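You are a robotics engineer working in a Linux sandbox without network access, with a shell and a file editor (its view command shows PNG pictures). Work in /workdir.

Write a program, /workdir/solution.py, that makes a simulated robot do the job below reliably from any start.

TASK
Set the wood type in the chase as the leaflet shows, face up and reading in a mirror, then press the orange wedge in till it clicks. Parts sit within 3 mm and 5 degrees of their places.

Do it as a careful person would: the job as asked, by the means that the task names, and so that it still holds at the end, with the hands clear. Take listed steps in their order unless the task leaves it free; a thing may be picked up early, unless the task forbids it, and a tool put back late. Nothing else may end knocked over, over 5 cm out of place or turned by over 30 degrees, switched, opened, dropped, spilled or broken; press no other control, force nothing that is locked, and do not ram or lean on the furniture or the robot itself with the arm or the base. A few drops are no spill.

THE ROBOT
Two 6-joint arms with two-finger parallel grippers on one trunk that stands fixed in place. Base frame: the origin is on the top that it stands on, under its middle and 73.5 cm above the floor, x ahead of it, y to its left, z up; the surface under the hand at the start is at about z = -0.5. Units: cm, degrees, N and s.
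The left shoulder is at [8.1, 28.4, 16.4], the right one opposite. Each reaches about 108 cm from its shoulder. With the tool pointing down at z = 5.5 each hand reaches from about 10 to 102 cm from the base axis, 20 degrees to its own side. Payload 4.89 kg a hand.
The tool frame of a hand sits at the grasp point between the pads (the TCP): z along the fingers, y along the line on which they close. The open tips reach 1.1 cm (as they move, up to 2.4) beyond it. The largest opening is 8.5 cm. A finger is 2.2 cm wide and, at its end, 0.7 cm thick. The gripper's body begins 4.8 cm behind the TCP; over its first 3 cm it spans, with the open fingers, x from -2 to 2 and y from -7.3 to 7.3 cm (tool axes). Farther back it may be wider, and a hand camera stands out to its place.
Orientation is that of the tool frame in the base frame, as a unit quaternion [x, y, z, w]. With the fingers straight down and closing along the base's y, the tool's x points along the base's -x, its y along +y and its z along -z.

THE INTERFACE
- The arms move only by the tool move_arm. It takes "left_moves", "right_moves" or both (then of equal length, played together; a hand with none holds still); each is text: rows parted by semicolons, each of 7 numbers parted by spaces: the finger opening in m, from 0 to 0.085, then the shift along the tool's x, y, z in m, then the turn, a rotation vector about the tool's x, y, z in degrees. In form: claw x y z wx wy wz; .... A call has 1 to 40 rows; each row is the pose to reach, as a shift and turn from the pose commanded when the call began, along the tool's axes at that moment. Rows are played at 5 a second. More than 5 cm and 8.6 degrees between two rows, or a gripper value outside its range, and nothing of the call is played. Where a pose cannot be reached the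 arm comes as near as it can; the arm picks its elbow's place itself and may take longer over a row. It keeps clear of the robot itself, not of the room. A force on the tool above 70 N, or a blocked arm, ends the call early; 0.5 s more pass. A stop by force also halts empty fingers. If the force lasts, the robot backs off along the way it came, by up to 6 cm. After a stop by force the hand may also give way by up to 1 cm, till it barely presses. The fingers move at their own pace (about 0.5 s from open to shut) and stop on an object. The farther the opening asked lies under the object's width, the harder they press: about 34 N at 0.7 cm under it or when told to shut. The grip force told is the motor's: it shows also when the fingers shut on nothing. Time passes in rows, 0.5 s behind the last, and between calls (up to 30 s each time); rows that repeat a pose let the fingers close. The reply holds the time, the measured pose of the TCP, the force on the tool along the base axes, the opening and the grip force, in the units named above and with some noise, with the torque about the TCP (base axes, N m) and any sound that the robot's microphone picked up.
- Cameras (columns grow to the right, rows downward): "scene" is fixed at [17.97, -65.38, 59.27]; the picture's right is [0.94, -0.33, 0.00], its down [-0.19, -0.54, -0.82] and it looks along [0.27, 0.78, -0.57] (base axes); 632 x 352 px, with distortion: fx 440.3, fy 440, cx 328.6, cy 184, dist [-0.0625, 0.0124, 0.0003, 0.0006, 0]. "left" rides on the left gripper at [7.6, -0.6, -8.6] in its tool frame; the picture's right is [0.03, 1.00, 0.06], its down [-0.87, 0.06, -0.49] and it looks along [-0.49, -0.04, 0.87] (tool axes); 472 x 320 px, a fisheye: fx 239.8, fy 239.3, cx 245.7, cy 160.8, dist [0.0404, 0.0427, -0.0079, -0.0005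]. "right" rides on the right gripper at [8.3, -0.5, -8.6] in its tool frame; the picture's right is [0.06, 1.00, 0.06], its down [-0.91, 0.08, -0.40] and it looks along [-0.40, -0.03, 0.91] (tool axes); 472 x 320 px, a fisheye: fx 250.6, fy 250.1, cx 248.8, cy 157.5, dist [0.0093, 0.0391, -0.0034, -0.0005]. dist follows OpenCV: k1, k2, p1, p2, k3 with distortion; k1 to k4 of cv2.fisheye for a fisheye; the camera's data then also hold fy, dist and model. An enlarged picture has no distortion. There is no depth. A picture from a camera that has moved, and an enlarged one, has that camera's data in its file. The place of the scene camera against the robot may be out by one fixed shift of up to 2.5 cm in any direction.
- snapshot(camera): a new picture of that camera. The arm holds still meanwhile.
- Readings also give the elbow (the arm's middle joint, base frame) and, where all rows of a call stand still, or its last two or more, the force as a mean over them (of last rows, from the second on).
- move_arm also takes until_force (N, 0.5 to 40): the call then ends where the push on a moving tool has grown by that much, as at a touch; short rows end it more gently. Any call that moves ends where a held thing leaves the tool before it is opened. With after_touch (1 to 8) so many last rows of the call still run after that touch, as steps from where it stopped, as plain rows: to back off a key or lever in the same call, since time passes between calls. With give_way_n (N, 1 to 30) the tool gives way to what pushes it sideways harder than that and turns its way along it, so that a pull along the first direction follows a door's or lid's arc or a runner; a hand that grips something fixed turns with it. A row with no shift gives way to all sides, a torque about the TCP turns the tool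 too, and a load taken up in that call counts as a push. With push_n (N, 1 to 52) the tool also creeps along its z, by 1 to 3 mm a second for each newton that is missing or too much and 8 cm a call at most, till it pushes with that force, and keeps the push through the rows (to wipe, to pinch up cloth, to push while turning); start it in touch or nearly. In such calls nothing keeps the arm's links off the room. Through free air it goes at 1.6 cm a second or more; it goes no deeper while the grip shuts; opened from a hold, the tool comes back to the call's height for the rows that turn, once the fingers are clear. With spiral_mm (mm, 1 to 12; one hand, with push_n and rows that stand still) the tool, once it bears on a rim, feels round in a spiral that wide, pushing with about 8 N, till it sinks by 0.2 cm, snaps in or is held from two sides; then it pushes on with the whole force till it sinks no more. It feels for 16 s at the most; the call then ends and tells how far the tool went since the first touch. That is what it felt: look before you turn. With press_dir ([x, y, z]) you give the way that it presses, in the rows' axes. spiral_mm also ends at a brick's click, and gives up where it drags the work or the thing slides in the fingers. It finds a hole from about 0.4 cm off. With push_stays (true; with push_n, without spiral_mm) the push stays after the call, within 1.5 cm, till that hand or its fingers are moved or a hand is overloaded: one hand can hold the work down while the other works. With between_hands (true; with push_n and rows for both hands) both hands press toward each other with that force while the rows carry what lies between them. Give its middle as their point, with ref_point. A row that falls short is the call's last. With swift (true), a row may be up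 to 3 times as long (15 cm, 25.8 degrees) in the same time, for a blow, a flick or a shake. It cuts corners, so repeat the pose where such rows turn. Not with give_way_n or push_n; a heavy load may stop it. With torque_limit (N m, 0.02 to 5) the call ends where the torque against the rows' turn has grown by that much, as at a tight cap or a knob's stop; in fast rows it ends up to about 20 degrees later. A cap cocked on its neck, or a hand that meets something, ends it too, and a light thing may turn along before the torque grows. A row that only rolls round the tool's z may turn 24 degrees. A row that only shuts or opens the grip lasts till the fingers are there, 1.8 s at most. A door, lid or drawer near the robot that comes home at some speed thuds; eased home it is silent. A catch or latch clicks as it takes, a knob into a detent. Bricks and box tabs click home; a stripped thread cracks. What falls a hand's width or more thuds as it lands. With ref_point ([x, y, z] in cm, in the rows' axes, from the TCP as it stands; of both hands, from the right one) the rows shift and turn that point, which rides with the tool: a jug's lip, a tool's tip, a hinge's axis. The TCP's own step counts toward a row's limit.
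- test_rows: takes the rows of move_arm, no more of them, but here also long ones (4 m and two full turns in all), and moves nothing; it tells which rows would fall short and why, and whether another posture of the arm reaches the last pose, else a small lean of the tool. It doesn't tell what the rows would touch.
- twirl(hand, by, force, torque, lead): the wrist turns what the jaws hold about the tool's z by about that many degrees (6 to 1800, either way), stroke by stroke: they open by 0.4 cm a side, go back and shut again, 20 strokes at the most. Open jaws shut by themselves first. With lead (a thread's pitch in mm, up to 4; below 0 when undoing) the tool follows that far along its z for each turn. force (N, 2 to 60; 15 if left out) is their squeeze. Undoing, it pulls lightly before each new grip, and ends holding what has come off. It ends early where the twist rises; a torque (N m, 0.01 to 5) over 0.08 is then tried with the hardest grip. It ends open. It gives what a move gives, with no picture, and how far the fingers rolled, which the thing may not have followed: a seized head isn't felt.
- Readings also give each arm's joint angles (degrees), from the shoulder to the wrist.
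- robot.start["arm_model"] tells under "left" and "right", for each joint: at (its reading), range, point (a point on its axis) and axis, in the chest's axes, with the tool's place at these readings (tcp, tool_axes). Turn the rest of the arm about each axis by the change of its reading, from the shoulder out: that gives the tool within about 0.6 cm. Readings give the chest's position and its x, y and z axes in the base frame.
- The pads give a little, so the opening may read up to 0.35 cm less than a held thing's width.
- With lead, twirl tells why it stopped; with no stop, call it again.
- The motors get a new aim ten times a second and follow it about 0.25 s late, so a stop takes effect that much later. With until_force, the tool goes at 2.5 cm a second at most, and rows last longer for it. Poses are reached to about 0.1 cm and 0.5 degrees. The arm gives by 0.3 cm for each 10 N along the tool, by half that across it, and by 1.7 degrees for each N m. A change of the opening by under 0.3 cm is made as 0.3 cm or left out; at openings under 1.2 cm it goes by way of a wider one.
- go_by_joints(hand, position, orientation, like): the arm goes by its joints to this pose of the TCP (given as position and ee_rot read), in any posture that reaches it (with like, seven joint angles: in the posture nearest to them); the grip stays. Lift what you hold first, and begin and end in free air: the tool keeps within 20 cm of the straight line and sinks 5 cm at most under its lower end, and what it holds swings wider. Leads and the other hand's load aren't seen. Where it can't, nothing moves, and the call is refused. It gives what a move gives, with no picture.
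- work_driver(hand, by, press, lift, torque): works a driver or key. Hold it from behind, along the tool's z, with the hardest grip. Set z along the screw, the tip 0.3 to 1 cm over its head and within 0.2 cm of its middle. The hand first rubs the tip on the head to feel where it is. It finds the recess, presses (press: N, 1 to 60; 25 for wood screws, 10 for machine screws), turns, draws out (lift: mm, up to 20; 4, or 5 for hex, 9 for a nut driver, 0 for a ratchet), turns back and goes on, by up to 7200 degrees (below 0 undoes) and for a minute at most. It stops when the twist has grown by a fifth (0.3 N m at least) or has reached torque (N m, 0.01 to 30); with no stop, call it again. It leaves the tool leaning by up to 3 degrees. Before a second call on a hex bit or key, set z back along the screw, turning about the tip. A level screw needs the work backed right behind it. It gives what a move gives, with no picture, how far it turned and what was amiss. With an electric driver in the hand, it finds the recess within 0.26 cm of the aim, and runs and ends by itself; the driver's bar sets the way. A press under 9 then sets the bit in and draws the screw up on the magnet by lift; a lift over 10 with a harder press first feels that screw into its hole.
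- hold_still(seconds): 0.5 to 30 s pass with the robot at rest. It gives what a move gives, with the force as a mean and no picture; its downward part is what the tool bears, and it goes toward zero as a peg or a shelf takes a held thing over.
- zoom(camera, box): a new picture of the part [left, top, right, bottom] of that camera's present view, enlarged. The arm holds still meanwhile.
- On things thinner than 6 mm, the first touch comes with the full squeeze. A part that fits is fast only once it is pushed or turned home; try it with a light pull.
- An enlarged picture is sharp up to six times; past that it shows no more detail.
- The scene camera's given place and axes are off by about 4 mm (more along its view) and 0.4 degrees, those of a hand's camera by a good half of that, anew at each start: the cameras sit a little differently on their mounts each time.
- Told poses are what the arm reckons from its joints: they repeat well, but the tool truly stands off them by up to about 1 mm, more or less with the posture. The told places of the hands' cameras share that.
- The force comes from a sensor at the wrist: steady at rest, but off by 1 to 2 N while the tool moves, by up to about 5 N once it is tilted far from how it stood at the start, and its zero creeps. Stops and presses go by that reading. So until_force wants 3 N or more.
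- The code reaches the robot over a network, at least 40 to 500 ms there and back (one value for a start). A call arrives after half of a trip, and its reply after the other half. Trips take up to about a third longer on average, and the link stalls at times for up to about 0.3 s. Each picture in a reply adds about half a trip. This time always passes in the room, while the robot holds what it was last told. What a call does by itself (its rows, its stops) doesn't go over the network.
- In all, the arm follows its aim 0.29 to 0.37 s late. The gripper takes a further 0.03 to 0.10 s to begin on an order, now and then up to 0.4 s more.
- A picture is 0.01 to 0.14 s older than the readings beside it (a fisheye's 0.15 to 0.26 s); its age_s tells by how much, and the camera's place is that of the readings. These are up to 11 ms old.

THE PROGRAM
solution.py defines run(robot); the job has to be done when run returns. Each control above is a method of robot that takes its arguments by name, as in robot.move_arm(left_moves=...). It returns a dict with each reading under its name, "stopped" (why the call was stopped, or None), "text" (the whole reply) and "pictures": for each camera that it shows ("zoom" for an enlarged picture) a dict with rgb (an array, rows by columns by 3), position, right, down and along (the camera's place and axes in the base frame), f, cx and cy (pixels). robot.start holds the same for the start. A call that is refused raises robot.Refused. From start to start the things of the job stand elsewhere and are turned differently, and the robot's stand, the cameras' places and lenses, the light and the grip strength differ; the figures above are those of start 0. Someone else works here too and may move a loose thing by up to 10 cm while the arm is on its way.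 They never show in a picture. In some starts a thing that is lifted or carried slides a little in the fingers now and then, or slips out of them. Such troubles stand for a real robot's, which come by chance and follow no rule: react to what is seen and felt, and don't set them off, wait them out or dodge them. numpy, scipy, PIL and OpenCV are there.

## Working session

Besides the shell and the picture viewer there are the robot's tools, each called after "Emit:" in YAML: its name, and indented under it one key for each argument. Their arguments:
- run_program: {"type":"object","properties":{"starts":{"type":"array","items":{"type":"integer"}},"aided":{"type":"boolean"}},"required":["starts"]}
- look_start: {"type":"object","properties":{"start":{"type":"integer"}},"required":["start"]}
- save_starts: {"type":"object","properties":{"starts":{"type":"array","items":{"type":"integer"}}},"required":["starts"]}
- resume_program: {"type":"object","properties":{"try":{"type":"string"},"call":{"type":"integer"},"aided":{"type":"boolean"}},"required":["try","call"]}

Start 0 reads:
time_s: 0.0
left_position: [59.65, 36.87, 31.01]
left_ee_rot: [0.0, 1.0, 0.0, 0.0]
left_ft_force: [0.0, 0.0, 0.0]
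left_torque: [0.0, 0.0, 0.0]
left_width: 8.5
left_gripper_force: 0.0
left_joint angles: [-8.9, 4.3, 0.0, 91.0, 95.2, 90.0, -8.9]
left_elbow: [9.19, 41.82, 58.8]
right_position: [62.15, -11.48, 25.47]
right_ee_rot: [0.0, 1.0, 0.0, 0.001]
right_ft_force: [0.0, 0.0, 0.0]
right_torque: [0.0, 0.0, 0.0]
right_width: 8.5
right_gripper_force: 0.1
right_joint angles: [16.4, 19.1, 0.0, 81.1, 100.2, 90.0, 16.4]
right_elbow: [19.1, -37.41, 56.59]
chest position: [-0.0, 0.01, 16.38]
chest axes: [[1.0, 0.0, 0.0], [0.0, 1.0, 0.0], [0.0, 0.0, 1.0]]
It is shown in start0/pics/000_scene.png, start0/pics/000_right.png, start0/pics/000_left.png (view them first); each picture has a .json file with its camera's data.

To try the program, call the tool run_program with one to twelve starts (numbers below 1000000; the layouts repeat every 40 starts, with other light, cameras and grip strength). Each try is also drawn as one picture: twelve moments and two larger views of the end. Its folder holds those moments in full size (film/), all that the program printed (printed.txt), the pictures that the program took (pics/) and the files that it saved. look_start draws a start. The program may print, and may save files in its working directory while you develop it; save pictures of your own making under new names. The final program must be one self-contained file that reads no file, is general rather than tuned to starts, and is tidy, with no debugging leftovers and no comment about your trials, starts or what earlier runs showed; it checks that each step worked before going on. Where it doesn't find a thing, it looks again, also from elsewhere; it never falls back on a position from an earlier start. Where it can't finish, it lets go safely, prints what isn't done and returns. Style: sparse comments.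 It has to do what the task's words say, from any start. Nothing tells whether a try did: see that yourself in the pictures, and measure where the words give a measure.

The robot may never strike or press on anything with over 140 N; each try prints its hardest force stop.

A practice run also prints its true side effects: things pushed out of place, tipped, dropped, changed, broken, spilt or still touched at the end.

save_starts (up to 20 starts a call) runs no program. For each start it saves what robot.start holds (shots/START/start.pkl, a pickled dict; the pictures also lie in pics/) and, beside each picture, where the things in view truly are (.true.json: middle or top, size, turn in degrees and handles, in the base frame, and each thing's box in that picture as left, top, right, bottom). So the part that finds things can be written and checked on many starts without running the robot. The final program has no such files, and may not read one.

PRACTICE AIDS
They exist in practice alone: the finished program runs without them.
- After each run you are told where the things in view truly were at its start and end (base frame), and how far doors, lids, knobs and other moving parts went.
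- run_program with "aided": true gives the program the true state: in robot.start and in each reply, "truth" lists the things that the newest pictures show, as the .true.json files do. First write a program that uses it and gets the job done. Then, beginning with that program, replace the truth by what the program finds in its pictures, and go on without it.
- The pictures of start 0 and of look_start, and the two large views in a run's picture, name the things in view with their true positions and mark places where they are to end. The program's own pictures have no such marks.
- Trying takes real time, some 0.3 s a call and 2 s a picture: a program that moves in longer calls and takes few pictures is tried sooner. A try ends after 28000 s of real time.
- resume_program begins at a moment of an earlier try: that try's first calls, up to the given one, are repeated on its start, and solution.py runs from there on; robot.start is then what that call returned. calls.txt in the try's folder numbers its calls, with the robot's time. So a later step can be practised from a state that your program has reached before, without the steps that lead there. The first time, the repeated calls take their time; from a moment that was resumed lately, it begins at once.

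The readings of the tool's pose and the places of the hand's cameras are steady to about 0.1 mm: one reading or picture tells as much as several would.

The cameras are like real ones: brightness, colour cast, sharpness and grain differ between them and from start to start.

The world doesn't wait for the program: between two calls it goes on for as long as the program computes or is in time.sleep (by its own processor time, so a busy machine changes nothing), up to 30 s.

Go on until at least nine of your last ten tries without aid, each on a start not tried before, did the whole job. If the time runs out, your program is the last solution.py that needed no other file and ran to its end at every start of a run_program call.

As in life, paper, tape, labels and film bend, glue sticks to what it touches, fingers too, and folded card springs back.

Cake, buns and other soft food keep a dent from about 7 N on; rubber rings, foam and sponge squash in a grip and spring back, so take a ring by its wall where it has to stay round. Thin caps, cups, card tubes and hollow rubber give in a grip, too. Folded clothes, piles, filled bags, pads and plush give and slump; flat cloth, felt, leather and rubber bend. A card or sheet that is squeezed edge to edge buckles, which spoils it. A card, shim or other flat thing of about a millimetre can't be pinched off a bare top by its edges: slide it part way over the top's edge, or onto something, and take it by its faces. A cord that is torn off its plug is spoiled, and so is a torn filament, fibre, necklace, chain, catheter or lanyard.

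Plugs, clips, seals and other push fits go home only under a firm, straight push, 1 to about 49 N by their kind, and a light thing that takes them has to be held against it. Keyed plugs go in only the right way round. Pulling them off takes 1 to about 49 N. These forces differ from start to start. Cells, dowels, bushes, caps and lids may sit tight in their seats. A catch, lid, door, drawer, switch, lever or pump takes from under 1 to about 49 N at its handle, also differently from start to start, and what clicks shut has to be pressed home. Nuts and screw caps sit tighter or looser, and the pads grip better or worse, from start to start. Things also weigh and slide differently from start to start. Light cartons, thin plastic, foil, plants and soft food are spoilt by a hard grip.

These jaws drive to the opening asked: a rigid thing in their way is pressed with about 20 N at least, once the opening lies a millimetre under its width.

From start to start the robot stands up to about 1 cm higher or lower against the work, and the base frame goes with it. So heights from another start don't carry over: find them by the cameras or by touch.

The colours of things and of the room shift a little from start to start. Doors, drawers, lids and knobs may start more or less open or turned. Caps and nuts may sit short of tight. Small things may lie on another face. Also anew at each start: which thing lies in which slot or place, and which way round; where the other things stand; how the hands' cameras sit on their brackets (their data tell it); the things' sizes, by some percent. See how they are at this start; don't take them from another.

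```bash
cd /workdir; ls -laR . | head -50; cat start0/pics/*.json; nproc; free -g; python3 -c "import cv2, scipy, numpy; print(cv2.__version__, scipy.__version__, numpy.__version__)"
```

```text
.:
total 16
drwxr-xr-x  4 agent agent 4096 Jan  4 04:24 .
drwxr-xr-x 22 root  root  4096 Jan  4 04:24 ..
drwxr-xr-x  2 agent agent 4096 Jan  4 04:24 pics
drwxr-xr-x  3 agent agent 4096 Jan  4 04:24 start0

./pics:
total 8
drwxr-xr-x 2 agent agent 4096 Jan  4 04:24 .
drwxr-xr-x 4 agent agent 4096 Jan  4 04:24 ..

./start0:
total 12
drwxr-xr-x 3 agent agent 4096 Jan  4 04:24 .
drwxr-xr-x 4 agent agent 4096 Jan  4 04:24 ..
drwxr-xr-x 2 agent agent 4096 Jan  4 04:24 pics

./start0/pics:
total 744
drwxr-xr-x 2 agent agent   4096 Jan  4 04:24 .
drwxr-xr-x 3 agent agent   4096 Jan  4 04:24 ..
-rw-r--r-- 1 agent agent    273 Jan  1  1970 000_left.json
-rw-r--r-- 1 agent agent 209228 Jan  1  1970 000_left.png
-rw-r--r-- 1 agent agent    273 Jan  1  1970 000_right.json
-rw-r--r-- 1 agent agent 210225 Jan  1  1970 000_right.png
-rw-r--r-- 1 agent agent    273 Jan  1  1970 000_scene.json
-rw-r--r-- 1 agent agent 313881 Jan  1  1970 000_scene.png
{"position": [52.1, 36.35, 39.61], "right": [-0.0327, 0.9976, -0.0606], "down": [0.8723, 0.0581, 0.4855], "along": [0.4878, -0.0369, -0.8722], "f": 239.8, "cx": 245.7, "cy": 160.8, "fy": 239.3, "dist": [0.0404, 0.0427, -0.0079, -0.0005], "model": "fisheye", "age_s": 0.251}{"position": [53.79, -12.1, 34.1], "right": [-0.0604, 0.9965, -0.0577], "down": [0.9129, 0.0787, 0.4006], "along": [0.4037, -0.0285, -0.9144], "f": 250.6, "cx": 248.8, "cy": 157.5, "fy": 250.1, "dist": [0.0093, 0.0391, -0.0034, -0.0005], "model": "fisheye", "age_s": 0.213}{"position": [17.97, -65.38, 59.27], "right": [0.9438, -0.3305, 0.0], "down": [-0.1874, -0.5351, -0.8237], "along":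 [0.2722, 0.7775, -0.567], "f": 440.3, "cx": 328.6, "cy": 184.0, "fy": 440.0, "dist": [-0.0625, 0.0124, 0.0003, 0.0006, 0], "model": "radial", "age_s": 0.072}2
               total        used        free      shared  buff/cache   available
Mem:               3           0           3           0           0           3
Swap:              0           0           0
4.12.0 1.16.1 2.3.5
```

View /workdir/start0/pics/000_scene.png

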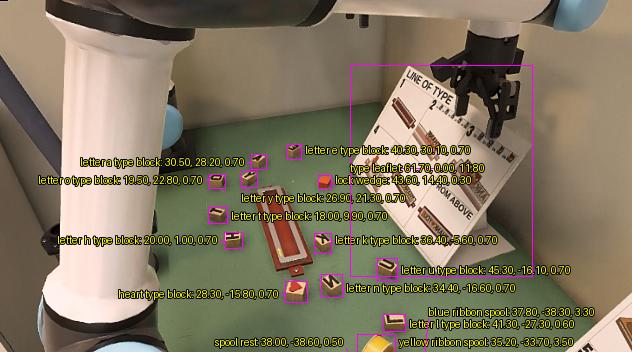

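View /workdir/start0/pics/000_right.png

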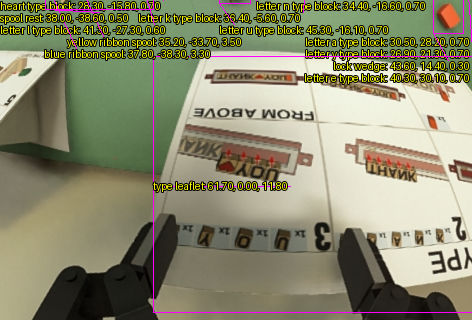

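View /workdir/start0/pics/000_left.png

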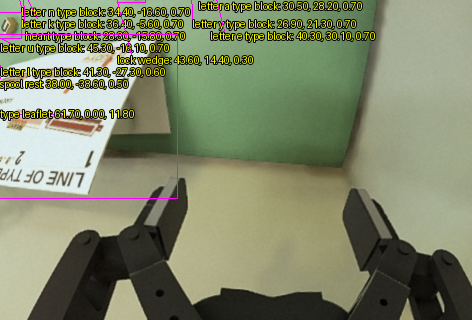

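Emit:
save_starts:
  starts: [0,1,2,3,4,5,6,7,8,9,10,11,12,13,14,15,16,17,18,19]

```text
shots/0: start.pkl, pics/000_scene.true.json, pics/000_right.true.json, pics/000_left.true.json
shots/1: start.pkl, pics/000_scene.true.json, pics/000_right.true.json, pics/000_left.true.json
shots/2: start.pkl, pics/000_scene.true.json, pics/000_right.true.json, pics/000_left.true.json
shots/3: start.pkl, pics/000_scene.true.json, pics/000_right.true.json, pics/000_left.true.json
shots/4: start.pkl, pics/000_scene.true.json, pics/000_right.true.json, pics/000_left.true.json
shots/5: start.pkl, pics/000_scene.true.json, pics/000_right.true.json, pics/000_left.true.json
shots/6: start.pkl, pics/000_scene.true.json, pics/000_right.true.json, pics/000_left.true.json
shots/7: start.pkl, pics/000_scene.true.json, pics/000_right.true.json, pics/000_left.true.json
shots/8: start.pkl, pics/000_scene.true.json, pics/000_right.true.json, pics/000_left.true.json
shots/9: start.pkl, pics/000_scene.true.json, pics/000_right.true.json, pics/000_left.true.json
shots/10: start.pkl, pics/000_scene.true.json, pics/000_right.true.json, pics/000_left.true.json
shots/11: start.pkl, pics/000_scene.true.json, pics/000_right.true.json, pics/000_left.true.json
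shots/12: start.pkl, pics/000_scene.true.json, pics/000_right.true.json, pics/000_left.true.json
shots/13: start.pkl, pics/000_scene.true.json, pics/000_right.true.json, pics/000_left.true.json
shots/14: start.pkl, pics/000_scene.true.json, pics/000_right.true.json, pics/000_left.true.json
shots/15: start.pkl, pics/000_scene.true.json, pics/000_right.true.json, pics/000_left.true.json
shots/16: start.pkl, pics/000_scene.true.json, pics/000_right.true.json, pics/000_left.true.json
shots/17: start.pkl, pics/000_scene.true.json, pics/000_right.true.json, pics/000_left.true.json
shots/18: start.pkl, pics/000_scene.true.json, pics/000_right.true.json, pics/000_left.true.json
shots/19: start.pkl, pics/000_scene.true.json, pics/000_right.true.json, pics/000_left.true.json
```

Emit:
look_start:
  start: 1

```text
time_s: 0.0
left_position: [34.01, 44.52, 29.43]
left_ee_rot: [-0.002, 1.0, 0.0, 0.001]
left_ft_force: [0.0, 0.0, 0.0]
left_torque: [0.0, 0.0, 0.0]
left_width: 8.51
left_gripper_force: 0.1
left_joint angles: [-33.8, -35.2, 0.0, 121.6, 86.5, 89.9, -33.6]
left_elbow: [-13.9, 27.79, 51.1]
right_position: [47.02, 6.14, 28.9]
right_ee_rot: [0.001, 1.0, 0.0, -0.001]
right_ft_force: [0.0, 0.0, 0.0]
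right_torque: [0.0, 0.0, 0.0]
right_width: 8.51
right_gripper_force: 0.1
right_joint angles: [37.3, 17.6, 0.0, 78.0, 95.5, 90.0, 37.4]
right_elbow: [15.8, -33.7, 56.9]
chest position: [-0.01, 0.0, 16.39]
chest axes: [[1.0, -0.0004, 0.0], [0.0004, 1.0, 0.0], [0.0, 0.0, 1.0]]
pictures: runs/002_start1/pics/000_scene.png, runs/002_start1/pics/000_right.png, runs/002_start1/pics/000_left.png
```

```bash
cd /workdir; ls -R shots/0; cat shots/0/pics/000_scene.true.json; python3 -c "
import pickle
d=pickle.load(open('shots/0/start.pkl','rb'))
for k,v in d.items():
    if k!='pictures': print(k, repr(v))
print({k:{a:(b if a!='rgb' else b.shape) for a,b in v.items()} for k,v in d['pictures'].items()})
"
```

```text
shots/0:
pics
start.pkl

shots/0/pics:
000_left.json
000_left.png
000_left.true.json
000_right.json
000_right.png
000_right.true.json
000_scene.json
000_scene.png
000_scene.true.json
{"time_s": 0.0, "things": [{"name": "letter t type block", "centre": [18.0, 9.9, 0.7], "size": [2.0, 3.0, 2.3], "yaw": 50.0, "tilt": 0, "foot_top_z": [-0.5, 1.8], "box": [208, 207, 227, 223]}, {"name": "letter h type block", "centre": [20.0, 1.0, 0.7], "size": [2.2, 3.0, 2.3], "yaw": -100.0, "tilt": 0, "foot_top_z": [-0.5, 1.8], "box": [224, 232, 242, 248]}, {"name": "letter a type block", "centre": [30.5, 28.2, 0.7], "size": [2.3, 3.0, 2.3], "yaw": -50.0, "tilt": 0, "foot_top_z": [-0.5, 1.8], "box": [251, 154, 266, 169]}, {"name": "letter n type block", "centre": [34.4, -16.6, 0.7], "size": [2.3, 3.0, 2.3], "yaw": 19.0, "tilt": 0, "foot_top_z": [-0.5, 1.8], "box": [321, 274, 342, 297]}, {"name": "letter k type block", "centre": [36.4, -5.6, 0.7], "size": [2.2, 3.0, 2.3], "yaw": 14.0, "tilt": 0, "foot_top_z": [-0.5, 1.8], "box": [314, 233, 331, 253]}, {"name": "heart type block", "centre":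 [28.3, -15.8, 0.7], "size": [2.7, 3.0, 2.3], "yaw": 62.0, "tilt": 0, "foot_top_z": [-0.5, 1.8], "box": [285, 281, 307, 302]}, {"name": "letter y type block", "centre": [26.9, 21.3, 0.7], "size": [2.1, 3.0, 2.3], "yaw": -56.0, "tilt": 0, "foot_top_z": [-0.5, 1.8], "box": [241, 171, 257, 187]}, {"name": "letter o type block", "centre": [19.5, 22.8, 0.7], "size": [2.4, 3.0, 2.3], "yaw": -113.0, "tilt": 0, "foot_top_z": [-0.5, 1.8], "box": [209, 174, 225, 188]}, {"name": "letter u type block", "centre": [45.3, -16.1, 0.7], "size": [2.1, 3.0, 2.3], "yaw": 36.0, "tilt": 0, "foot_top_z": [-0.5, 1.8], "box": [377, 258, 397, 280]}, {"name": "lock wedge", "centre": [43.6, 14.4, 0.3], "size": [1.6, 3.0, 2.3], "yaw": -39.0, "tilt": 90, "foot_top_z": [-0.5, 1.1], "box": [318, 175, 331, 188]}, {"name": "type leaflet", "centre": [61.7, 0.0, 11.8], "size": [39.0, 17.9, 24.7], "yaw": -87.0, "tilt": 0, "foot_top_z": [-0.5, 24.2], "box": [350, 65, 532, 276]}, {"name": "letter l type block", "centre": [41.3, -27.3, 0.6], "size": [1.8, 3.0, 2.2], "yaw": -107.0, "tilt": 0, "foot_top_z": [-0.5, 1.7], "box": [383, 314, 405, 331]}, {"name": "letter e type block", "centre": [40.3, 30.1, 0.7], "size": [2.1, 3.2, 2.4], "yaw": -54.0, "tilt": 0, "foot_top_z": [-0.5, 1.9], "box": [287, 144, 301, 159]}, {"name": "yellow ribbon spool", "centre": [35.2, -33.7, 3.5], "size": [5.7, 5.7, 2.4], "yaw": 119.0, "tilt": 90, "foot_top_z": [0.6, 6.3], "box": [357, 334, 395, 374]}, {"name": "blue ribbon spool", "centre": [37.8, -38.3, 3.3], "size": [5.5, 5.5, 1.8], "yaw": -61.0, "tilt": 90, "foot_top_z": [0.6, 6.1], "box": [397, 358, 424, 374]}, {"name": "spool rest", "centre": [38.0, -38.6, 0.5], "size": [15.9, 6.7, 1.9], "yaw": -61.0, "tilt": 0, "foot_top_z": [-0.5, 1.4], "box": [350, 358, 402, 374]}]}stopped None
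text 'time_s: 0.0\nleft_position: [59.65, 36.87, 31.01]\nleft_ee_rot: [0.0, 1.0, 0.0, 0.0]\nleft_ft_force: [0.0, 0.0, 0.0]\nleft_torque: [0.0, 0.0, 0.0]\nleft_width: 8.5\nleft_gripper_force: 0.0\nleft_joint angles: [-8.9, 4.3, 0.0, 91.0, 95.2, 90.0, -8.9]\nleft_elbow: [9.19, 41.82, 58.8]\nright_position: [62.15, -11.48, 25.47]\nright_ee_rot: [0.0, 1.0, 0.0, 0.001]\nright_ft_force: [0.0, 0.0, 0.0]\nright_torque: [0.0, 0.0, 0.0]\nright_width: 8.5\nright_gripper_force: 0.1\nright_joint angles: [16.4, 19.1, 0.0, 81.1, 100.2, 90.0, 16.4]\nright_elbow: [19.1, -37.41, 56.59]\nchest position: [-0.0, 0.01, 16.38]\nchest axes: [[1.0, 0.0, 0.0], [0.0, 1.0, 0.0], [0.0, 0.0, 1.0]]'
time_s 0.0
left_position [59.65, 36.87, 31.01]
left_ee_rot [0.0, 1.0, 0.0, 0.0]
left_ft_force [0.0, 0.0, 0.0]
left_torque [0.0, 0.0, 0.0]
left_width 8.5
left_gripper_force 0.0
left_joint angles [-8.9, 4.3, 0.0, 91.0, 95.2, 90.0, -8.9]
left_elbow [9.19, 41.82, 58.8]
right_position [62.15, -11.48, 25.47]
right_ee_rot [0.0, 1.0, 0.0, 0.001]
right_ft_force [0.0, 0.0, 0.0]
right_torque [0.0, 0.0, 0.0]
right_width 8.5
right_gripper_force 0.1
right_joint angles [16.4, 19.1, 0.0, 81.1, 100.2, 90.0, 16.4]
right_elbow [19.1, -37.41, 56.59]
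chest position [-0.0, 0.01, 16.38]
chest axes [[1.0, 0.0, 0.0], [0.0, 1.0, 0.0], [0.0, 0.0, 1.0]]
arm_model {'left': {'at': [-8.92, 4.25, 0.0, 90.98, 95.24, 90.0, -8.9], 'range': [[-170.0, 170.0], [-95.0, 112.0], [0.0, 0.0], [2.0, 164.0], [-66.0, 273.0], [-170.0, 170.0], [-175.0, 175.0]], 'point': [[6.0, 42.0, 0.0], [8.14, 28.37, 0.0], [8.14, 28.37, 0.0], [9.22, 41.8, 42.39], [47.79, 47.85, 38.81], [49.76, 35.31, 38.81], [59.64, 36.86, 28.81]], 'axis': [[0.0, 0.0, -1.0], [-0.1551, 0.9879, 0.0], [0.0, 0.0, 0.0], [-0.1551, 0.9879, 0.0], [0.1551, -0.9879, 0.0], [0.9879, 0.1551, 0.0001], [-0.0001, 0.0, 1.0]], 'slides': [False, False, False, False, False, False, False], 'tcp': [59.64, 36.86, 14.61], 'tool_axes': [[-1.0, -0.0004, -0.0001], [-0.0004, 1.0, 0.0], [0.0001, 0.0, -1.0]]}, 'right': {'at': [16.43, 19.06, 0.0, 81.09, 100.21, 90.01, 16.41], 'range': [[-170.0, 170.0], [-95.0, 112.0], [0.0, 0.0], [2.0, 164.0], [-66.0, 273.0], [-170.0, 170.0], [-175.0, 175.0]], 'point': [[6.0, -42.0, 0.0], [2.1, -28.76, 0.0], [2.1, -28.76, 0.0], [19.12, -37.4, 40.17], [56.13, -26.49, 33.27], [52.53, -14.31, 33.27], [62.14, -11.48, 23.28]], 'axis': [[0.0, 0.0, 1.0], [-0.2829, 0.9592, 0.0], [0.0, 0.0, 0.0], [-0.2829, 0.9592, 0.0], [0.2829, -0.9592, 0.0], [-0.9592, -0.2829, -0.0011], [0.0011, 0.0002, -1.0]], 'slides': [False, False, False, False, False, False, False], 'tcp': [62.15, -11.47, 9.07], 'tool_axes': [[-1.0, -0.0003, -0.0011], [-0.0003, 1.0, 0.0002], [0.0011, 0.0002, -1.0]]}}
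{'scene': {'position': array([ 17.97, -65.38,  59.27]), 'right': array([ 0.9438, -0.3305,  0.    ]), 'down': array([-0.1874, -0.5351, -0.8237]), 'along': array([ 0.2722,  0.7775, -0.567 ]), 'f': 440.3, 'cx': 328.6, 'cy': 184.0, 'fy': 440.0, 'dist': array([-0.0625,  0.0124,  0.0003,  0.0006,  0.    ]), 'model': 'radial', 'age_s': 0.072, 'rgb': (352, 632, 3)}, 'right': {'position': array([ 53.79, -12.1 ,  34.1 ]), 'right': array([-0.0604,  0.9965, -0.0577]), 'down': array([0.9129, 0.0787, 0.4006]), 'along': array([ 0.4037, -0.0285, -0.9144]), 'f': 250.6, 'cx': 248.8, 'cy': 157.5, 'fy': 250.1, 'dist': array([ 0.0093,  0.0391, -0.0034, -0.0005]), 'model': 'fisheye', 'age_s': 0.213, 'rgb': (320, 472, 3)}, 'left': {'position': array([52.1 , 36.35, 39.61]), 'right': array([-0.0327,  0.9976, -0.0606]), 'down': array([0.8723, 0.0581, 0.4855]), 'along': array([ 0.4878, -0.0369, -0.8722]), 'f': 239.8, 'cx': 245.7, 'cy': 160.8, 'fy': 239.3, 'dist': array([ 0.0404,  0.0427, -0.0079, -0.0005]), 'model': 'fisheye', 'age_s': 0.251, 'rgb': (320, 472, 3)}}
```

```bash
cd /workdir; mkdir -p v; python3 -c "
import cv2, numpy as np
for b in range(0,20,6):
    ims=[cv2.imread(f'shots/{i}/pics/000_scene.png') for i in range(b,min(b+6,20))]
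    print([i.shape for i in ims])
    ims=[cv2.resize(i,(632,352)) for i in ims]
    while len(ims)<6: ims.append(ims[0]*0)
    cv2.imwrite(f'v/m{b}.png',np.vstack([np.hstack(ims[i:i+2]) for i in (0,2,4)]))
"
```

```text
[(352, 632, 3), (352, 632, 3), (352, 632, 3), (352, 632, 3), (352, 632, 3), (352, 632, 3)]
[(352, 632, 3), (352, 632, 3), (352, 632, 3), (352, 632, 3), (352, 632, 3), (352, 632, 3)]
[(352, 632, 3), (352, 632, 3), (352, 632, 3), (352, 632, 3), (352, 632, 3), (352, 632, 3)]
[(352, 632, 3), (352, 632, 3)]
```

View /workdir/v/m0.png

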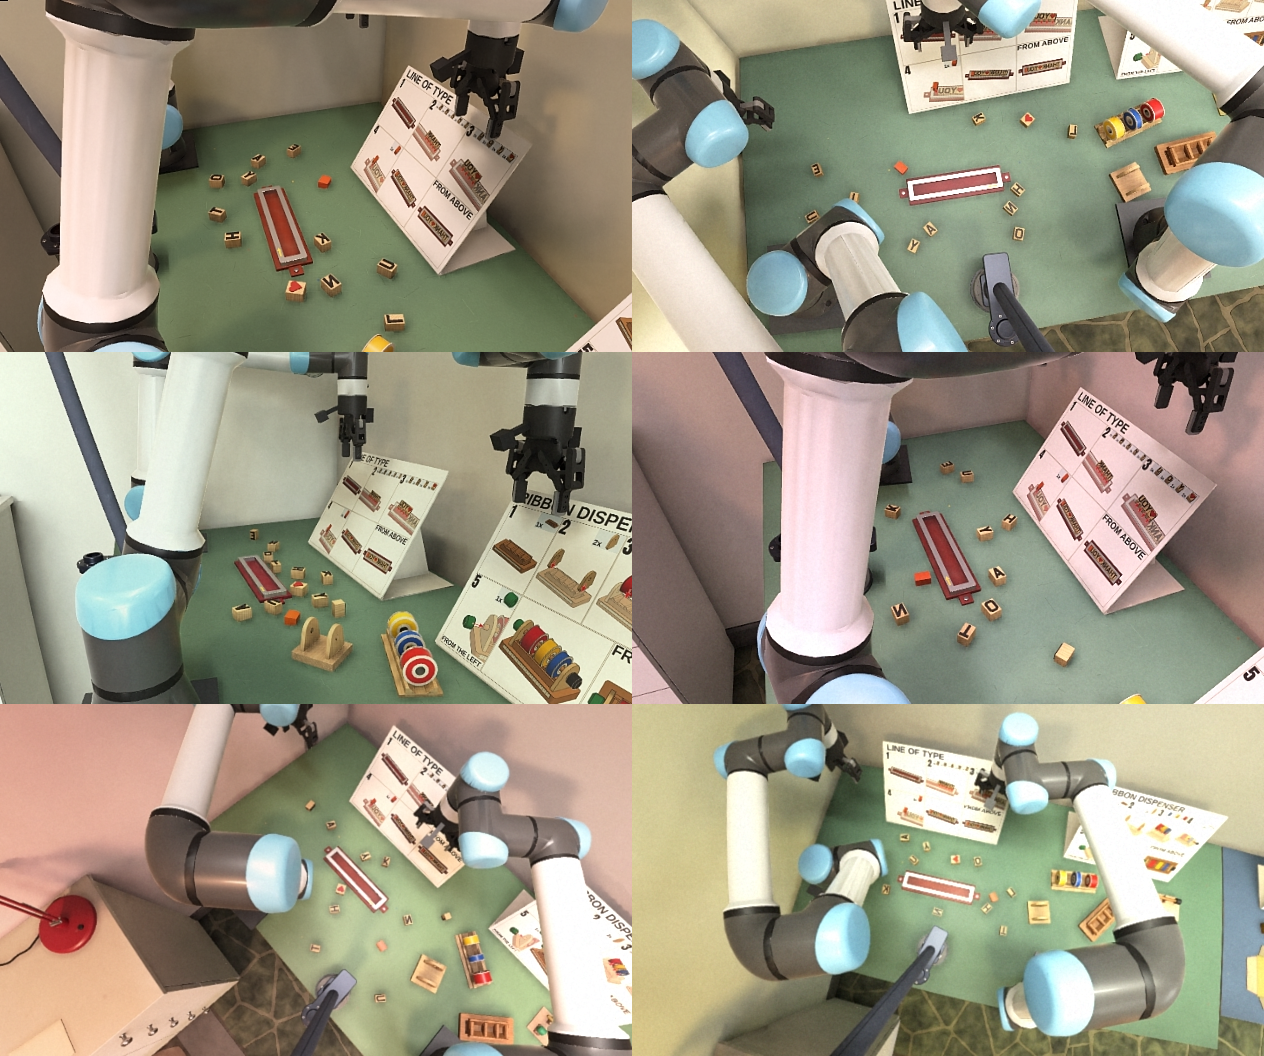

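View /workdir/v/m6.png

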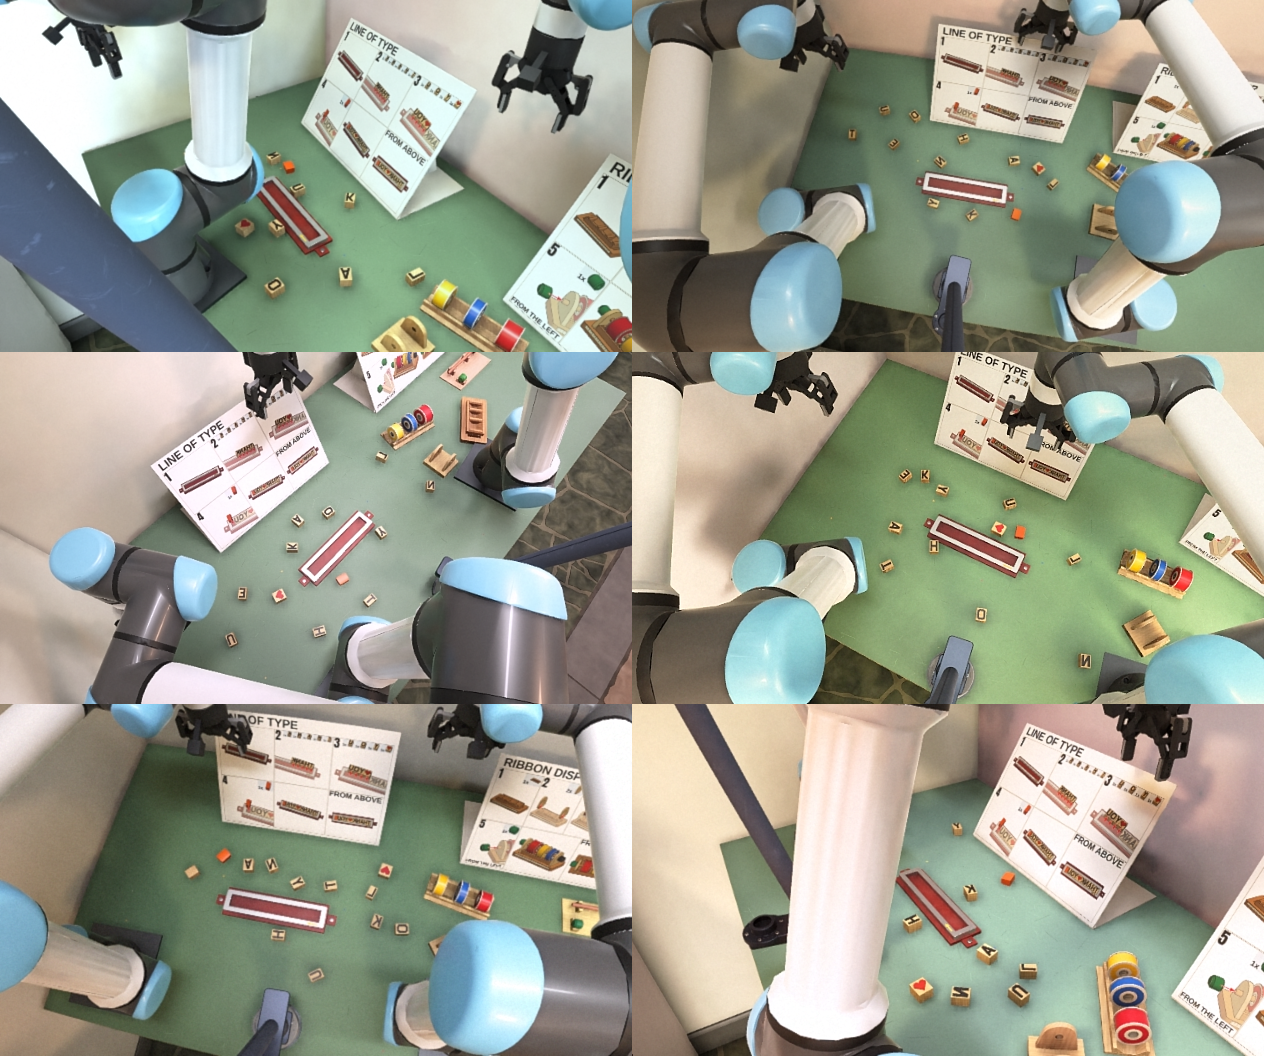

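View /workdir/v/m12.png

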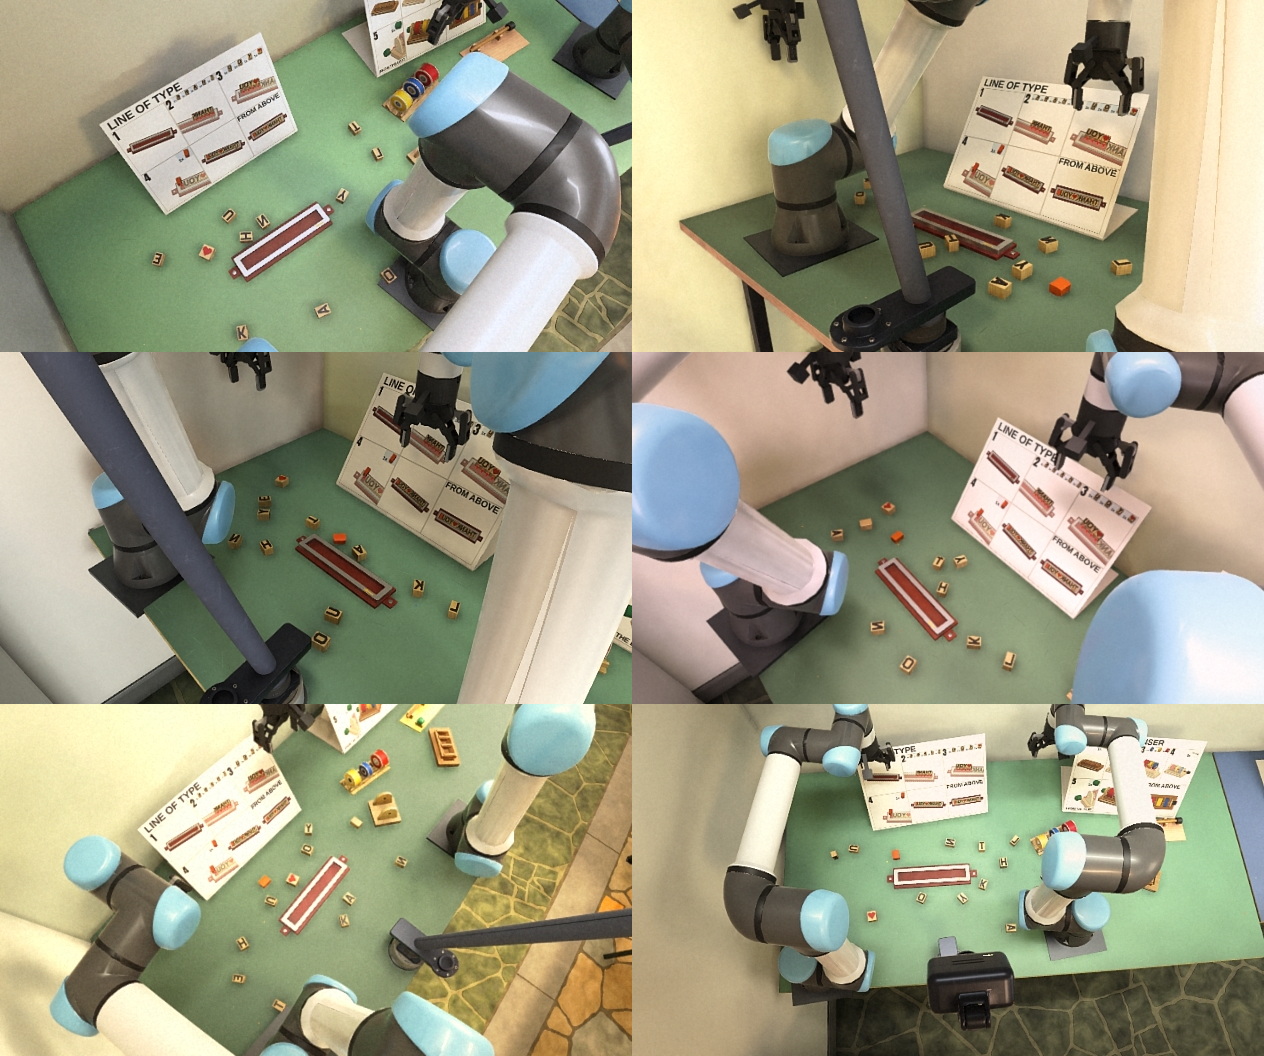

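Emit:
save_starts:
  starts: [20,21,22,23,24,25,26,27,28,29,30,31,32,33,34,35,36,37,38,39]

```text
shots/20: start.pkl, pics/000_scene.true.json, pics/000_right.true.json, pics/000_left.true.json
shots/21: start.pkl, pics/000_scene.true.json, pics/000_right.true.json, pics/000_left.true.json
shots/22: start.pkl, pics/000_scene.true.json, pics/000_right.true.json, pics/000_left.true.json
shots/23: start.pkl, pics/000_scene.true.json, pics/000_right.true.json, pics/000_left.true.json
shots/24: start.pkl, pics/000_scene.true.json, pics/000_right.true.json, pics/000_left.true.json
shots/25: start.pkl, pics/000_scene.true.json, pics/000_right.true.json, pics/000_left.true.json
shots/26: start.pkl, pics/000_scene.true.json, pics/000_right.true.json, pics/000_left.true.json
shots/27: start.pkl, pics/000_scene.true.json, pics/000_right.true.json, pics/000_left.true.json
shots/28: start.pkl, pics/000_scene.true.json, pics/000_right.true.json, pics/000_left.true.json
shots/29: start.pkl, pics/000_scene.true.json, pics/000_right.true.json, pics/000_left.true.json
shots/30: start.pkl, pics/000_scene.true.json, pics/000_right.true.json, pics/000_left.true.json
shots/31: start.pkl, pics/000_scene.true.json, pics/000_right.true.json, pics/000_left.true.json
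shots/32: start.pkl, pics/000_scene.true.json, pics/000_right.true.json, pics/000_left.true.json
shots/33: start.pkl, pics/000_scene.true.json, pics/000_right.true.json, pics/000_left.true.json
shots/34: start.pkl, pics/000_scene.true.json, pics/000_right.true.json, pics/000_left.true.json
shots/35: start.pkl, pics/000_scene.true.json, pics/000_right.true.json, pics/000_left.true.json
shots/36: start.pkl, pics/000_scene.true.json, pics/000_right.true.json, pics/000_left.true.json
shots/37: start.pkl, pics/000_scene.true.json, pics/000_right.true.json, pics/000_left.true.json
shots/38: start.pkl, pics/000_scene.true.json, pics/000_right.true.json, pics/000_left.true.json
shots/39: start.pkl, pics/000_scene.true.json, pics/000_right.true.json, pics/000_left.true.json
```

```bash
cd /workdir; cat > tr.py <<'E'
import json,glob,sys
def truth(s):
    T={}
    for c in ('scene','left','right'):
        for t in json.load(open(f'/workdir/shots/{s}/pics/000_{c}.true.json'))['things']:
            T[t['name']]=t
    return T
if __name__=='__main__':
  for s in sys.argv[1:]:
    print('==',s)
    for n,t in sorted(truth(s).items()):
        print('  ',{k:v for k,v in t.items() if k!='box'}.values())
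E
python3 tr.py 1 2 3 4
```

```text
== 1
   dict_values(['heart type block', [39.7, -14.3, 0.1], [2.5, 2.8, 2.2], -143.0, 0, [-0.9, 1.2]])
   dict_values(['letter a type block', [15.3, 13.0, 0.1], [2.1, 2.8, 2.2], -55.0, 0, [-0.9, 1.2]])
   dict_values(['letter e type block', [32.9, 38.7, 0.3], [1.8, 2.8, 2.5], -74.0, 0, [-0.9, 1.6]])
   dict_values(['letter h type block', [22.3, -8.9, 0.1], [2.0, 2.8, 2.2], 130.0, 0, [-0.9, 1.2]])
   dict_values(['letter k type block', [41.4, -2.2, 0.1], [2.0, 2.8, 2.2], 22.0, 0, [-0.9, 1.2]])
   dict_values(['letter l type block', [35.4, -25.0, 0.3], [1.8, 3.0, 2.4], -106.0, 0, [-0.9, 1.5]])
   dict_values(['letter n type block', [18.0, -6.4, 0.1], [2.1, 2.8, 2.2], 130.0, 0, [-0.9, 1.2]])
   dict_values(['letter o type block', [11.7, -7.4, 0.1], [2.2, 2.8, 2.2], 72.0, 0, [-0.9, 1.2]])
   dict_values(['letter t type block', [24.8, 30.3, 0.1], [1.9, 2.8, 2.2], 73.0, 0, [-0.9, 1.2]])
   dict_values(['letter u type block', [21.6, 40.4, 0.1], [1.9, 2.8, 2.2], -156.0, 0, [-0.9, 1.2]])
   dict_values(['letter y type block', [11.9, 17.3, 0.1], [2.0, 2.8, 2.2], -122.0, 0, [-0.9, 1.2]])
   dict_values(['lock wedge', [31.2, 18.4, -0.2], [1.5, 2.8, 2.1], -48.0, 90, [-0.9, 0.6]])
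   dict_values(['type leaflet', [56.8, -5.2, 12.5], [42.5, 19.5, 26.9], -85.0, 0, [-0.9, 25.9]])
== 2
   dict_values(['blue ribbon spool', [48.1, -35.5, 2.9], [5.0, 5.0, 1.8], 76.0, 90, [0.4, 5.4]])
   dict_values(['dispenser leaflet', [68.7, -52.3, 13.8], [45.1, 20.7, 28.5], -82.0, 0, [-0.4, 28.0]])
   dict_values(['heart type block', [36.0, -3.0, 0.8], [2.9, 3.2, 2.5], 51.0, 0, [-0.4, 2.1]])
   dict_values(['letter a type block', [22.0, -11.8, 0.8], [2.5, 3.2, 2.5], 111.0, 0, [-0.4, 2.1]])
   dict_values(['letter h type block', [37.9, 6.7, 0.8], [2.4, 3.2, 2.5], -115.0, 0, [-0.4, 2.1]])
   dict_values(['letter k type block', [44.0, 1.8, 0.8], [2.3, 3.2, 2.5], -4.0, 0, [-0.4, 2.1]])
   dict_values(['letter n type block', [35.3, 29.6, 0.8], [2.4, 3.2, 2.5], -34.0, 0, [-0.4, 2.1]])
   dict_values(['letter o type block', [32.3, 20.1, 0.8], [2.5, 3.2, 2.5], 175.0, 0, [-0.4, 2.1]])
   dict_values(['letter t type block', [33.2, 12.6, 0.8], [2.2, 3.2, 2.5], 7.0, 0, [-0.4, 2.1]])
   dict_values(['letter u type block', [28.8, -10.6, 0.8], [2.2, 3.2, 2.5], -145.0, 0, [-0.4, 2.1]])
   dict_values(['letter y type block', [39.1, -10.1, 0.8], [2.3, 3.2, 2.5], -86.0, 0, [-0.4, 2.1]])
   dict_values(['lock wedge', [31.8, -15.8, 0.4], [1.7, 3.2, 2.4], -29.0, 90, [-0.4, 1.3]])
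   dict_values(['red ribbon spool', [46.5, -41.8, 3.1], [5.4, 5.4, 2.8], 74.0, 90, [0.4, 5.8]])
   dict_values(['spool rest', [48.0, -35.9, 0.5], [18.4, 6.9, 1.8], -104.0, 0, [-0.4, 1.4]])
   dict_values(['type leaflet', [60.0, 12.1, 13.8], [45.1, 20.7, 28.5], -82.0, 0, [-0.4, 28.0]])
   dict_values(['yellow ribbon spool', [49.6, -29.7, 3.1], [5.3, 5.3, 2.3], -104.0, 90, [0.4, 5.7]])
== 3
   dict_values(['letter a type block', [29.4, -4.4, 0.6], [2.3, 3.0, 2.3], 16.0, 0, [-0.5, 1.8]])
   dict_values(['letter e type block', [25.5, 36.2, 0.7], [2.0, 3.2, 2.4], -69.0, 0, [-0.5, 1.9]])
   dict_values(['letter h type block', [35.9, 11.4, 0.6], [2.2, 3.0, 2.3], 135.0, 0, [-0.5, 1.8]])
   dict_values(['letter k type block', [10.5, 19.5, 0.6], [2.1, 3.0, 2.3], -121.0, 0, [-0.5, 1.8]])
   dict_values(['letter l type block', [36.1, -23.4, 0.4], [1.8, 3.0, 2.2], -63.0, 90, [-0.5, 1.3]])
   dict_values(['letter n type block', [10.3, -10.6, 0.6], [2.2, 3.0, 2.3], -163.0, 0, [-0.5, 1.8]])
   dict_values(['letter o type block', [26.4, -12.3, 0.6], [2.3, 3.0, 2.3], -158.0, 0, [-0.5, 1.8]])
   dict_values(['letter t type block', [21.1, -16.9, 0.6], [2.0, 3.0, 2.3], 141.0, 0, [-0.5, 1.8]])
   dict_values(['letter u type block', [29.9, 31.2, 0.6], [2.0, 3.0, 2.3], -86.0, 0, [-0.5, 1.8]])
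   dict_values(['letter y type block', [29.7, 8.5, 0.6], [2.1, 3.0, 2.3], -78.0, 0, [-0.5, 1.8]])
   dict_values(['lock wedge', [15.1, -2.1, 0.3], [1.6, 3.0, 2.2], 94.0, 90, [-0.5, 1.1]])
   dict_values(['type leaflet', [52.3, 5.3, 12.2], [40.4, 18.5, 25.5], -81.0, 0, [-0.5, 25.0]])
== 4
   dict_values(['dispenser cheek', [27.3, -18.0, 3.2], [0.9, 6.5, 6.9], 15.0, 0, [-0.3, 6.6]])
   dict_values(['heart type block', [25.9, 20.2, 0.4], [2.8, 3.1, 2.4], 115.0, 0, [-0.8, 1.6]])
   dict_values(['letter a type block', [40.8, 38.6, 0.4], [2.4, 3.1, 2.4], -121.0, 0, [-0.8, 1.6]])
   dict_values(['letter e type block', [41.5, 49.6, 0.2], [2.0, 3.2, 2.2], 96.0, 90, [-0.8, 1.2]])
   dict_values(['letter h type block', [19.4, 17.2, 0.4], [2.3, 3.1, 2.4], -128.0, 0, [-0.8, 1.6]])
   dict_values(['letter k type block', [43.7, 15.5, 0.4], [2.2, 3.1, 2.4], 114.0, 0, [-0.8, 1.6]])
   dict_values(['letter l type block', [42.7, -11.7, 0.7], [1.9, 3.2, 2.2], -119.0, 90, [-0.8, 2.3]])
   dict_values(['letter n type block', [33.2, -2.9, 0.4], [2.3, 3.1, 2.4], -35.0, 0, [-0.8, 1.6]])
   dict_values(['letter o type block', [16.3, 39.2, 0.4], [2.4, 3.1, 2.4], 95.0, 0, [-0.8, 1.6]])
   dict_values(['letter t type block', [5.9, 13.1, 0.4], [2.1, 3.1, 2.4], 31.0, 0, [-0.8, 1.6]])
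   dict_values(['letter u type block', [8.6, -12.1, 0.4], [2.1, 3.1, 2.4], -132.0, 0, [-0.8, 1.6]])
   dict_values(['letter y type block', [40.4, 21.9, 0.4], [2.2, 3.1, 2.4], 66.0, 0, [-0.8, 1.6]])
   dict_values(['lock wedge', [21.0, -1.9, 0.0], [1.6, 3.1, 2.3], 166.0, 90, [-0.8, 0.8]])
   dict_values(['type leaflet', [61.2, 17.6, 13.3], [44.6, 20.5, 28.2], -95.0, 0, [-0.8, 27.4]])
   dict_values(['yellow ribbon spool', [41.7, -22.2, 2.3], [5.0, 5.0, 2.5], 54.0, 90, [-0.2, 4.8]])
```

```bash
cd /workdir; cat > st.py <<'E'
from tr import *
import numpy as np, pickle, collections
names=collections.Counter()
for s in range(40):
    T=truth(s)
    for n in T: names[n]+=1
    B={n:t for n,t in T.items() if 'type block' in n}
    d=pickle.load(open(f'shots/{s}/start.pkl','rb'))
    tl=[(n.replace(' type block','').replace('letter ',''),t['tilt'],round(t['foot_top_z'][1]-t['foot_top_z'][0],1)) for n,t in B.items() if t['tilt']!=0]
    P=np.array([t['centre'] for t in B.values()]+([T['lock wedge']['centre']] if 'lock wedge' in T else []))
    D=np.linalg.norm(P[:,None,:2]-P[None,:,:2],axis=2)+np.eye(len(P))*99
    w=T.get('lock wedge')
    print(s,len(B),tl,'x',P[:,0].min(),P[:,0].max(),'y',P[:,1].min(),P[:,1].max(),'mind',D.min().round(1),'W',w and (w['size'],w['tilt'],w['foot_top_z']),'leaf',T['type leaflet']['centre'],T['type leaflet']['yaw'],T['type leaflet']['size'], d['left_position'],d['right_position'])
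print(names)
E
python3 st.py
```

```text
0 11 [] x 18.0 45.3 y -27.3 30.1 mind 6.2 W ([1.6, 3.0, 2.3], 90, [-0.5, 1.1]) leaf [61.7, 0.0, 11.8] -87.0 [39.0, 17.9, 24.7] [59.65, 36.87, 31.01] [62.15, -11.48, 25.47]
1 11 [] x 11.7 41.4 y -25.0 40.4 mind 5.0 W ([1.5, 2.8, 2.1], 90, [-0.9, 0.6]) leaf [56.8, -5.2, 12.5] -85.0 [42.5, 19.5, 26.9] [34.01, 44.52, 29.43] [47.02, 6.14, 28.9]
2 9 [] x 22.0 44.0 y -15.8 29.6 mind 6.0 W ([1.7, 3.2, 2.4], 90, [-0.4, 1.3]) leaf [60.0, 12.1, 13.8] -82.0 [45.1, 20.7, 28.5] [54.19, 14.52, 29.2] [67.75, -38.73, 27.57]
3 10 [('l', 90, 1.8)] x 10.3 36.1 y -23.4 36.2 mind 6.7 W ([1.6, 3.0, 2.2], 90, [-0.5, 1.1]) leaf [52.3, 5.3, 12.2] -81.0 [40.4, 18.5, 25.5] [45.4, 32.96, 30.37] [55.76, -5.89, 33.38]
4 11 [('e', 90, 2.0), ('l', 90, 3.1)] x 5.9 43.7 y -12.1 49.6 mind 7.2 W ([1.6, 3.1, 2.3], 90, [-0.8, 0.8]) leaf [61.2, 17.6, 13.3] -95.0 [44.6, 20.5, 28.2] [44.29, 55.86, 29.9] [46.64, 8.46, 29.52]
5 11 [('e', 90, 1.7)] x 10.6 35.3 y -18.8 33.7 mind 4.8 W ([1.7, 3.1, 2.4], 90, [-0.9, 0.8]) leaf [49.0, 20.4, 12.8] -75.0 [43.3, 19.9, 27.4] [32.69, 45.61, 29.0] [47.44, 2.45, 25.42]Traceback (most recent call last):
  File "/workdir/st.py", line 13, in <module>
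    print(s,len(B),tl,'x',P[:,0].min(),P[:,0].max(),'y',P[:,1].min(),P[:,1].max(),'mind',D.min().round(1),'W',w and (w['size'],w['tilt'],w['foot_top_z']),'leaf',T['type leaflet']['centre'],T['type leaflet']['yaw'],T['type leaflet']['size'], d['left_position'],d['right_position'])
                                                                                                                                                                 ~^^^^^^^^^^^^^^^^
KeyError: 'type leaflet'
```

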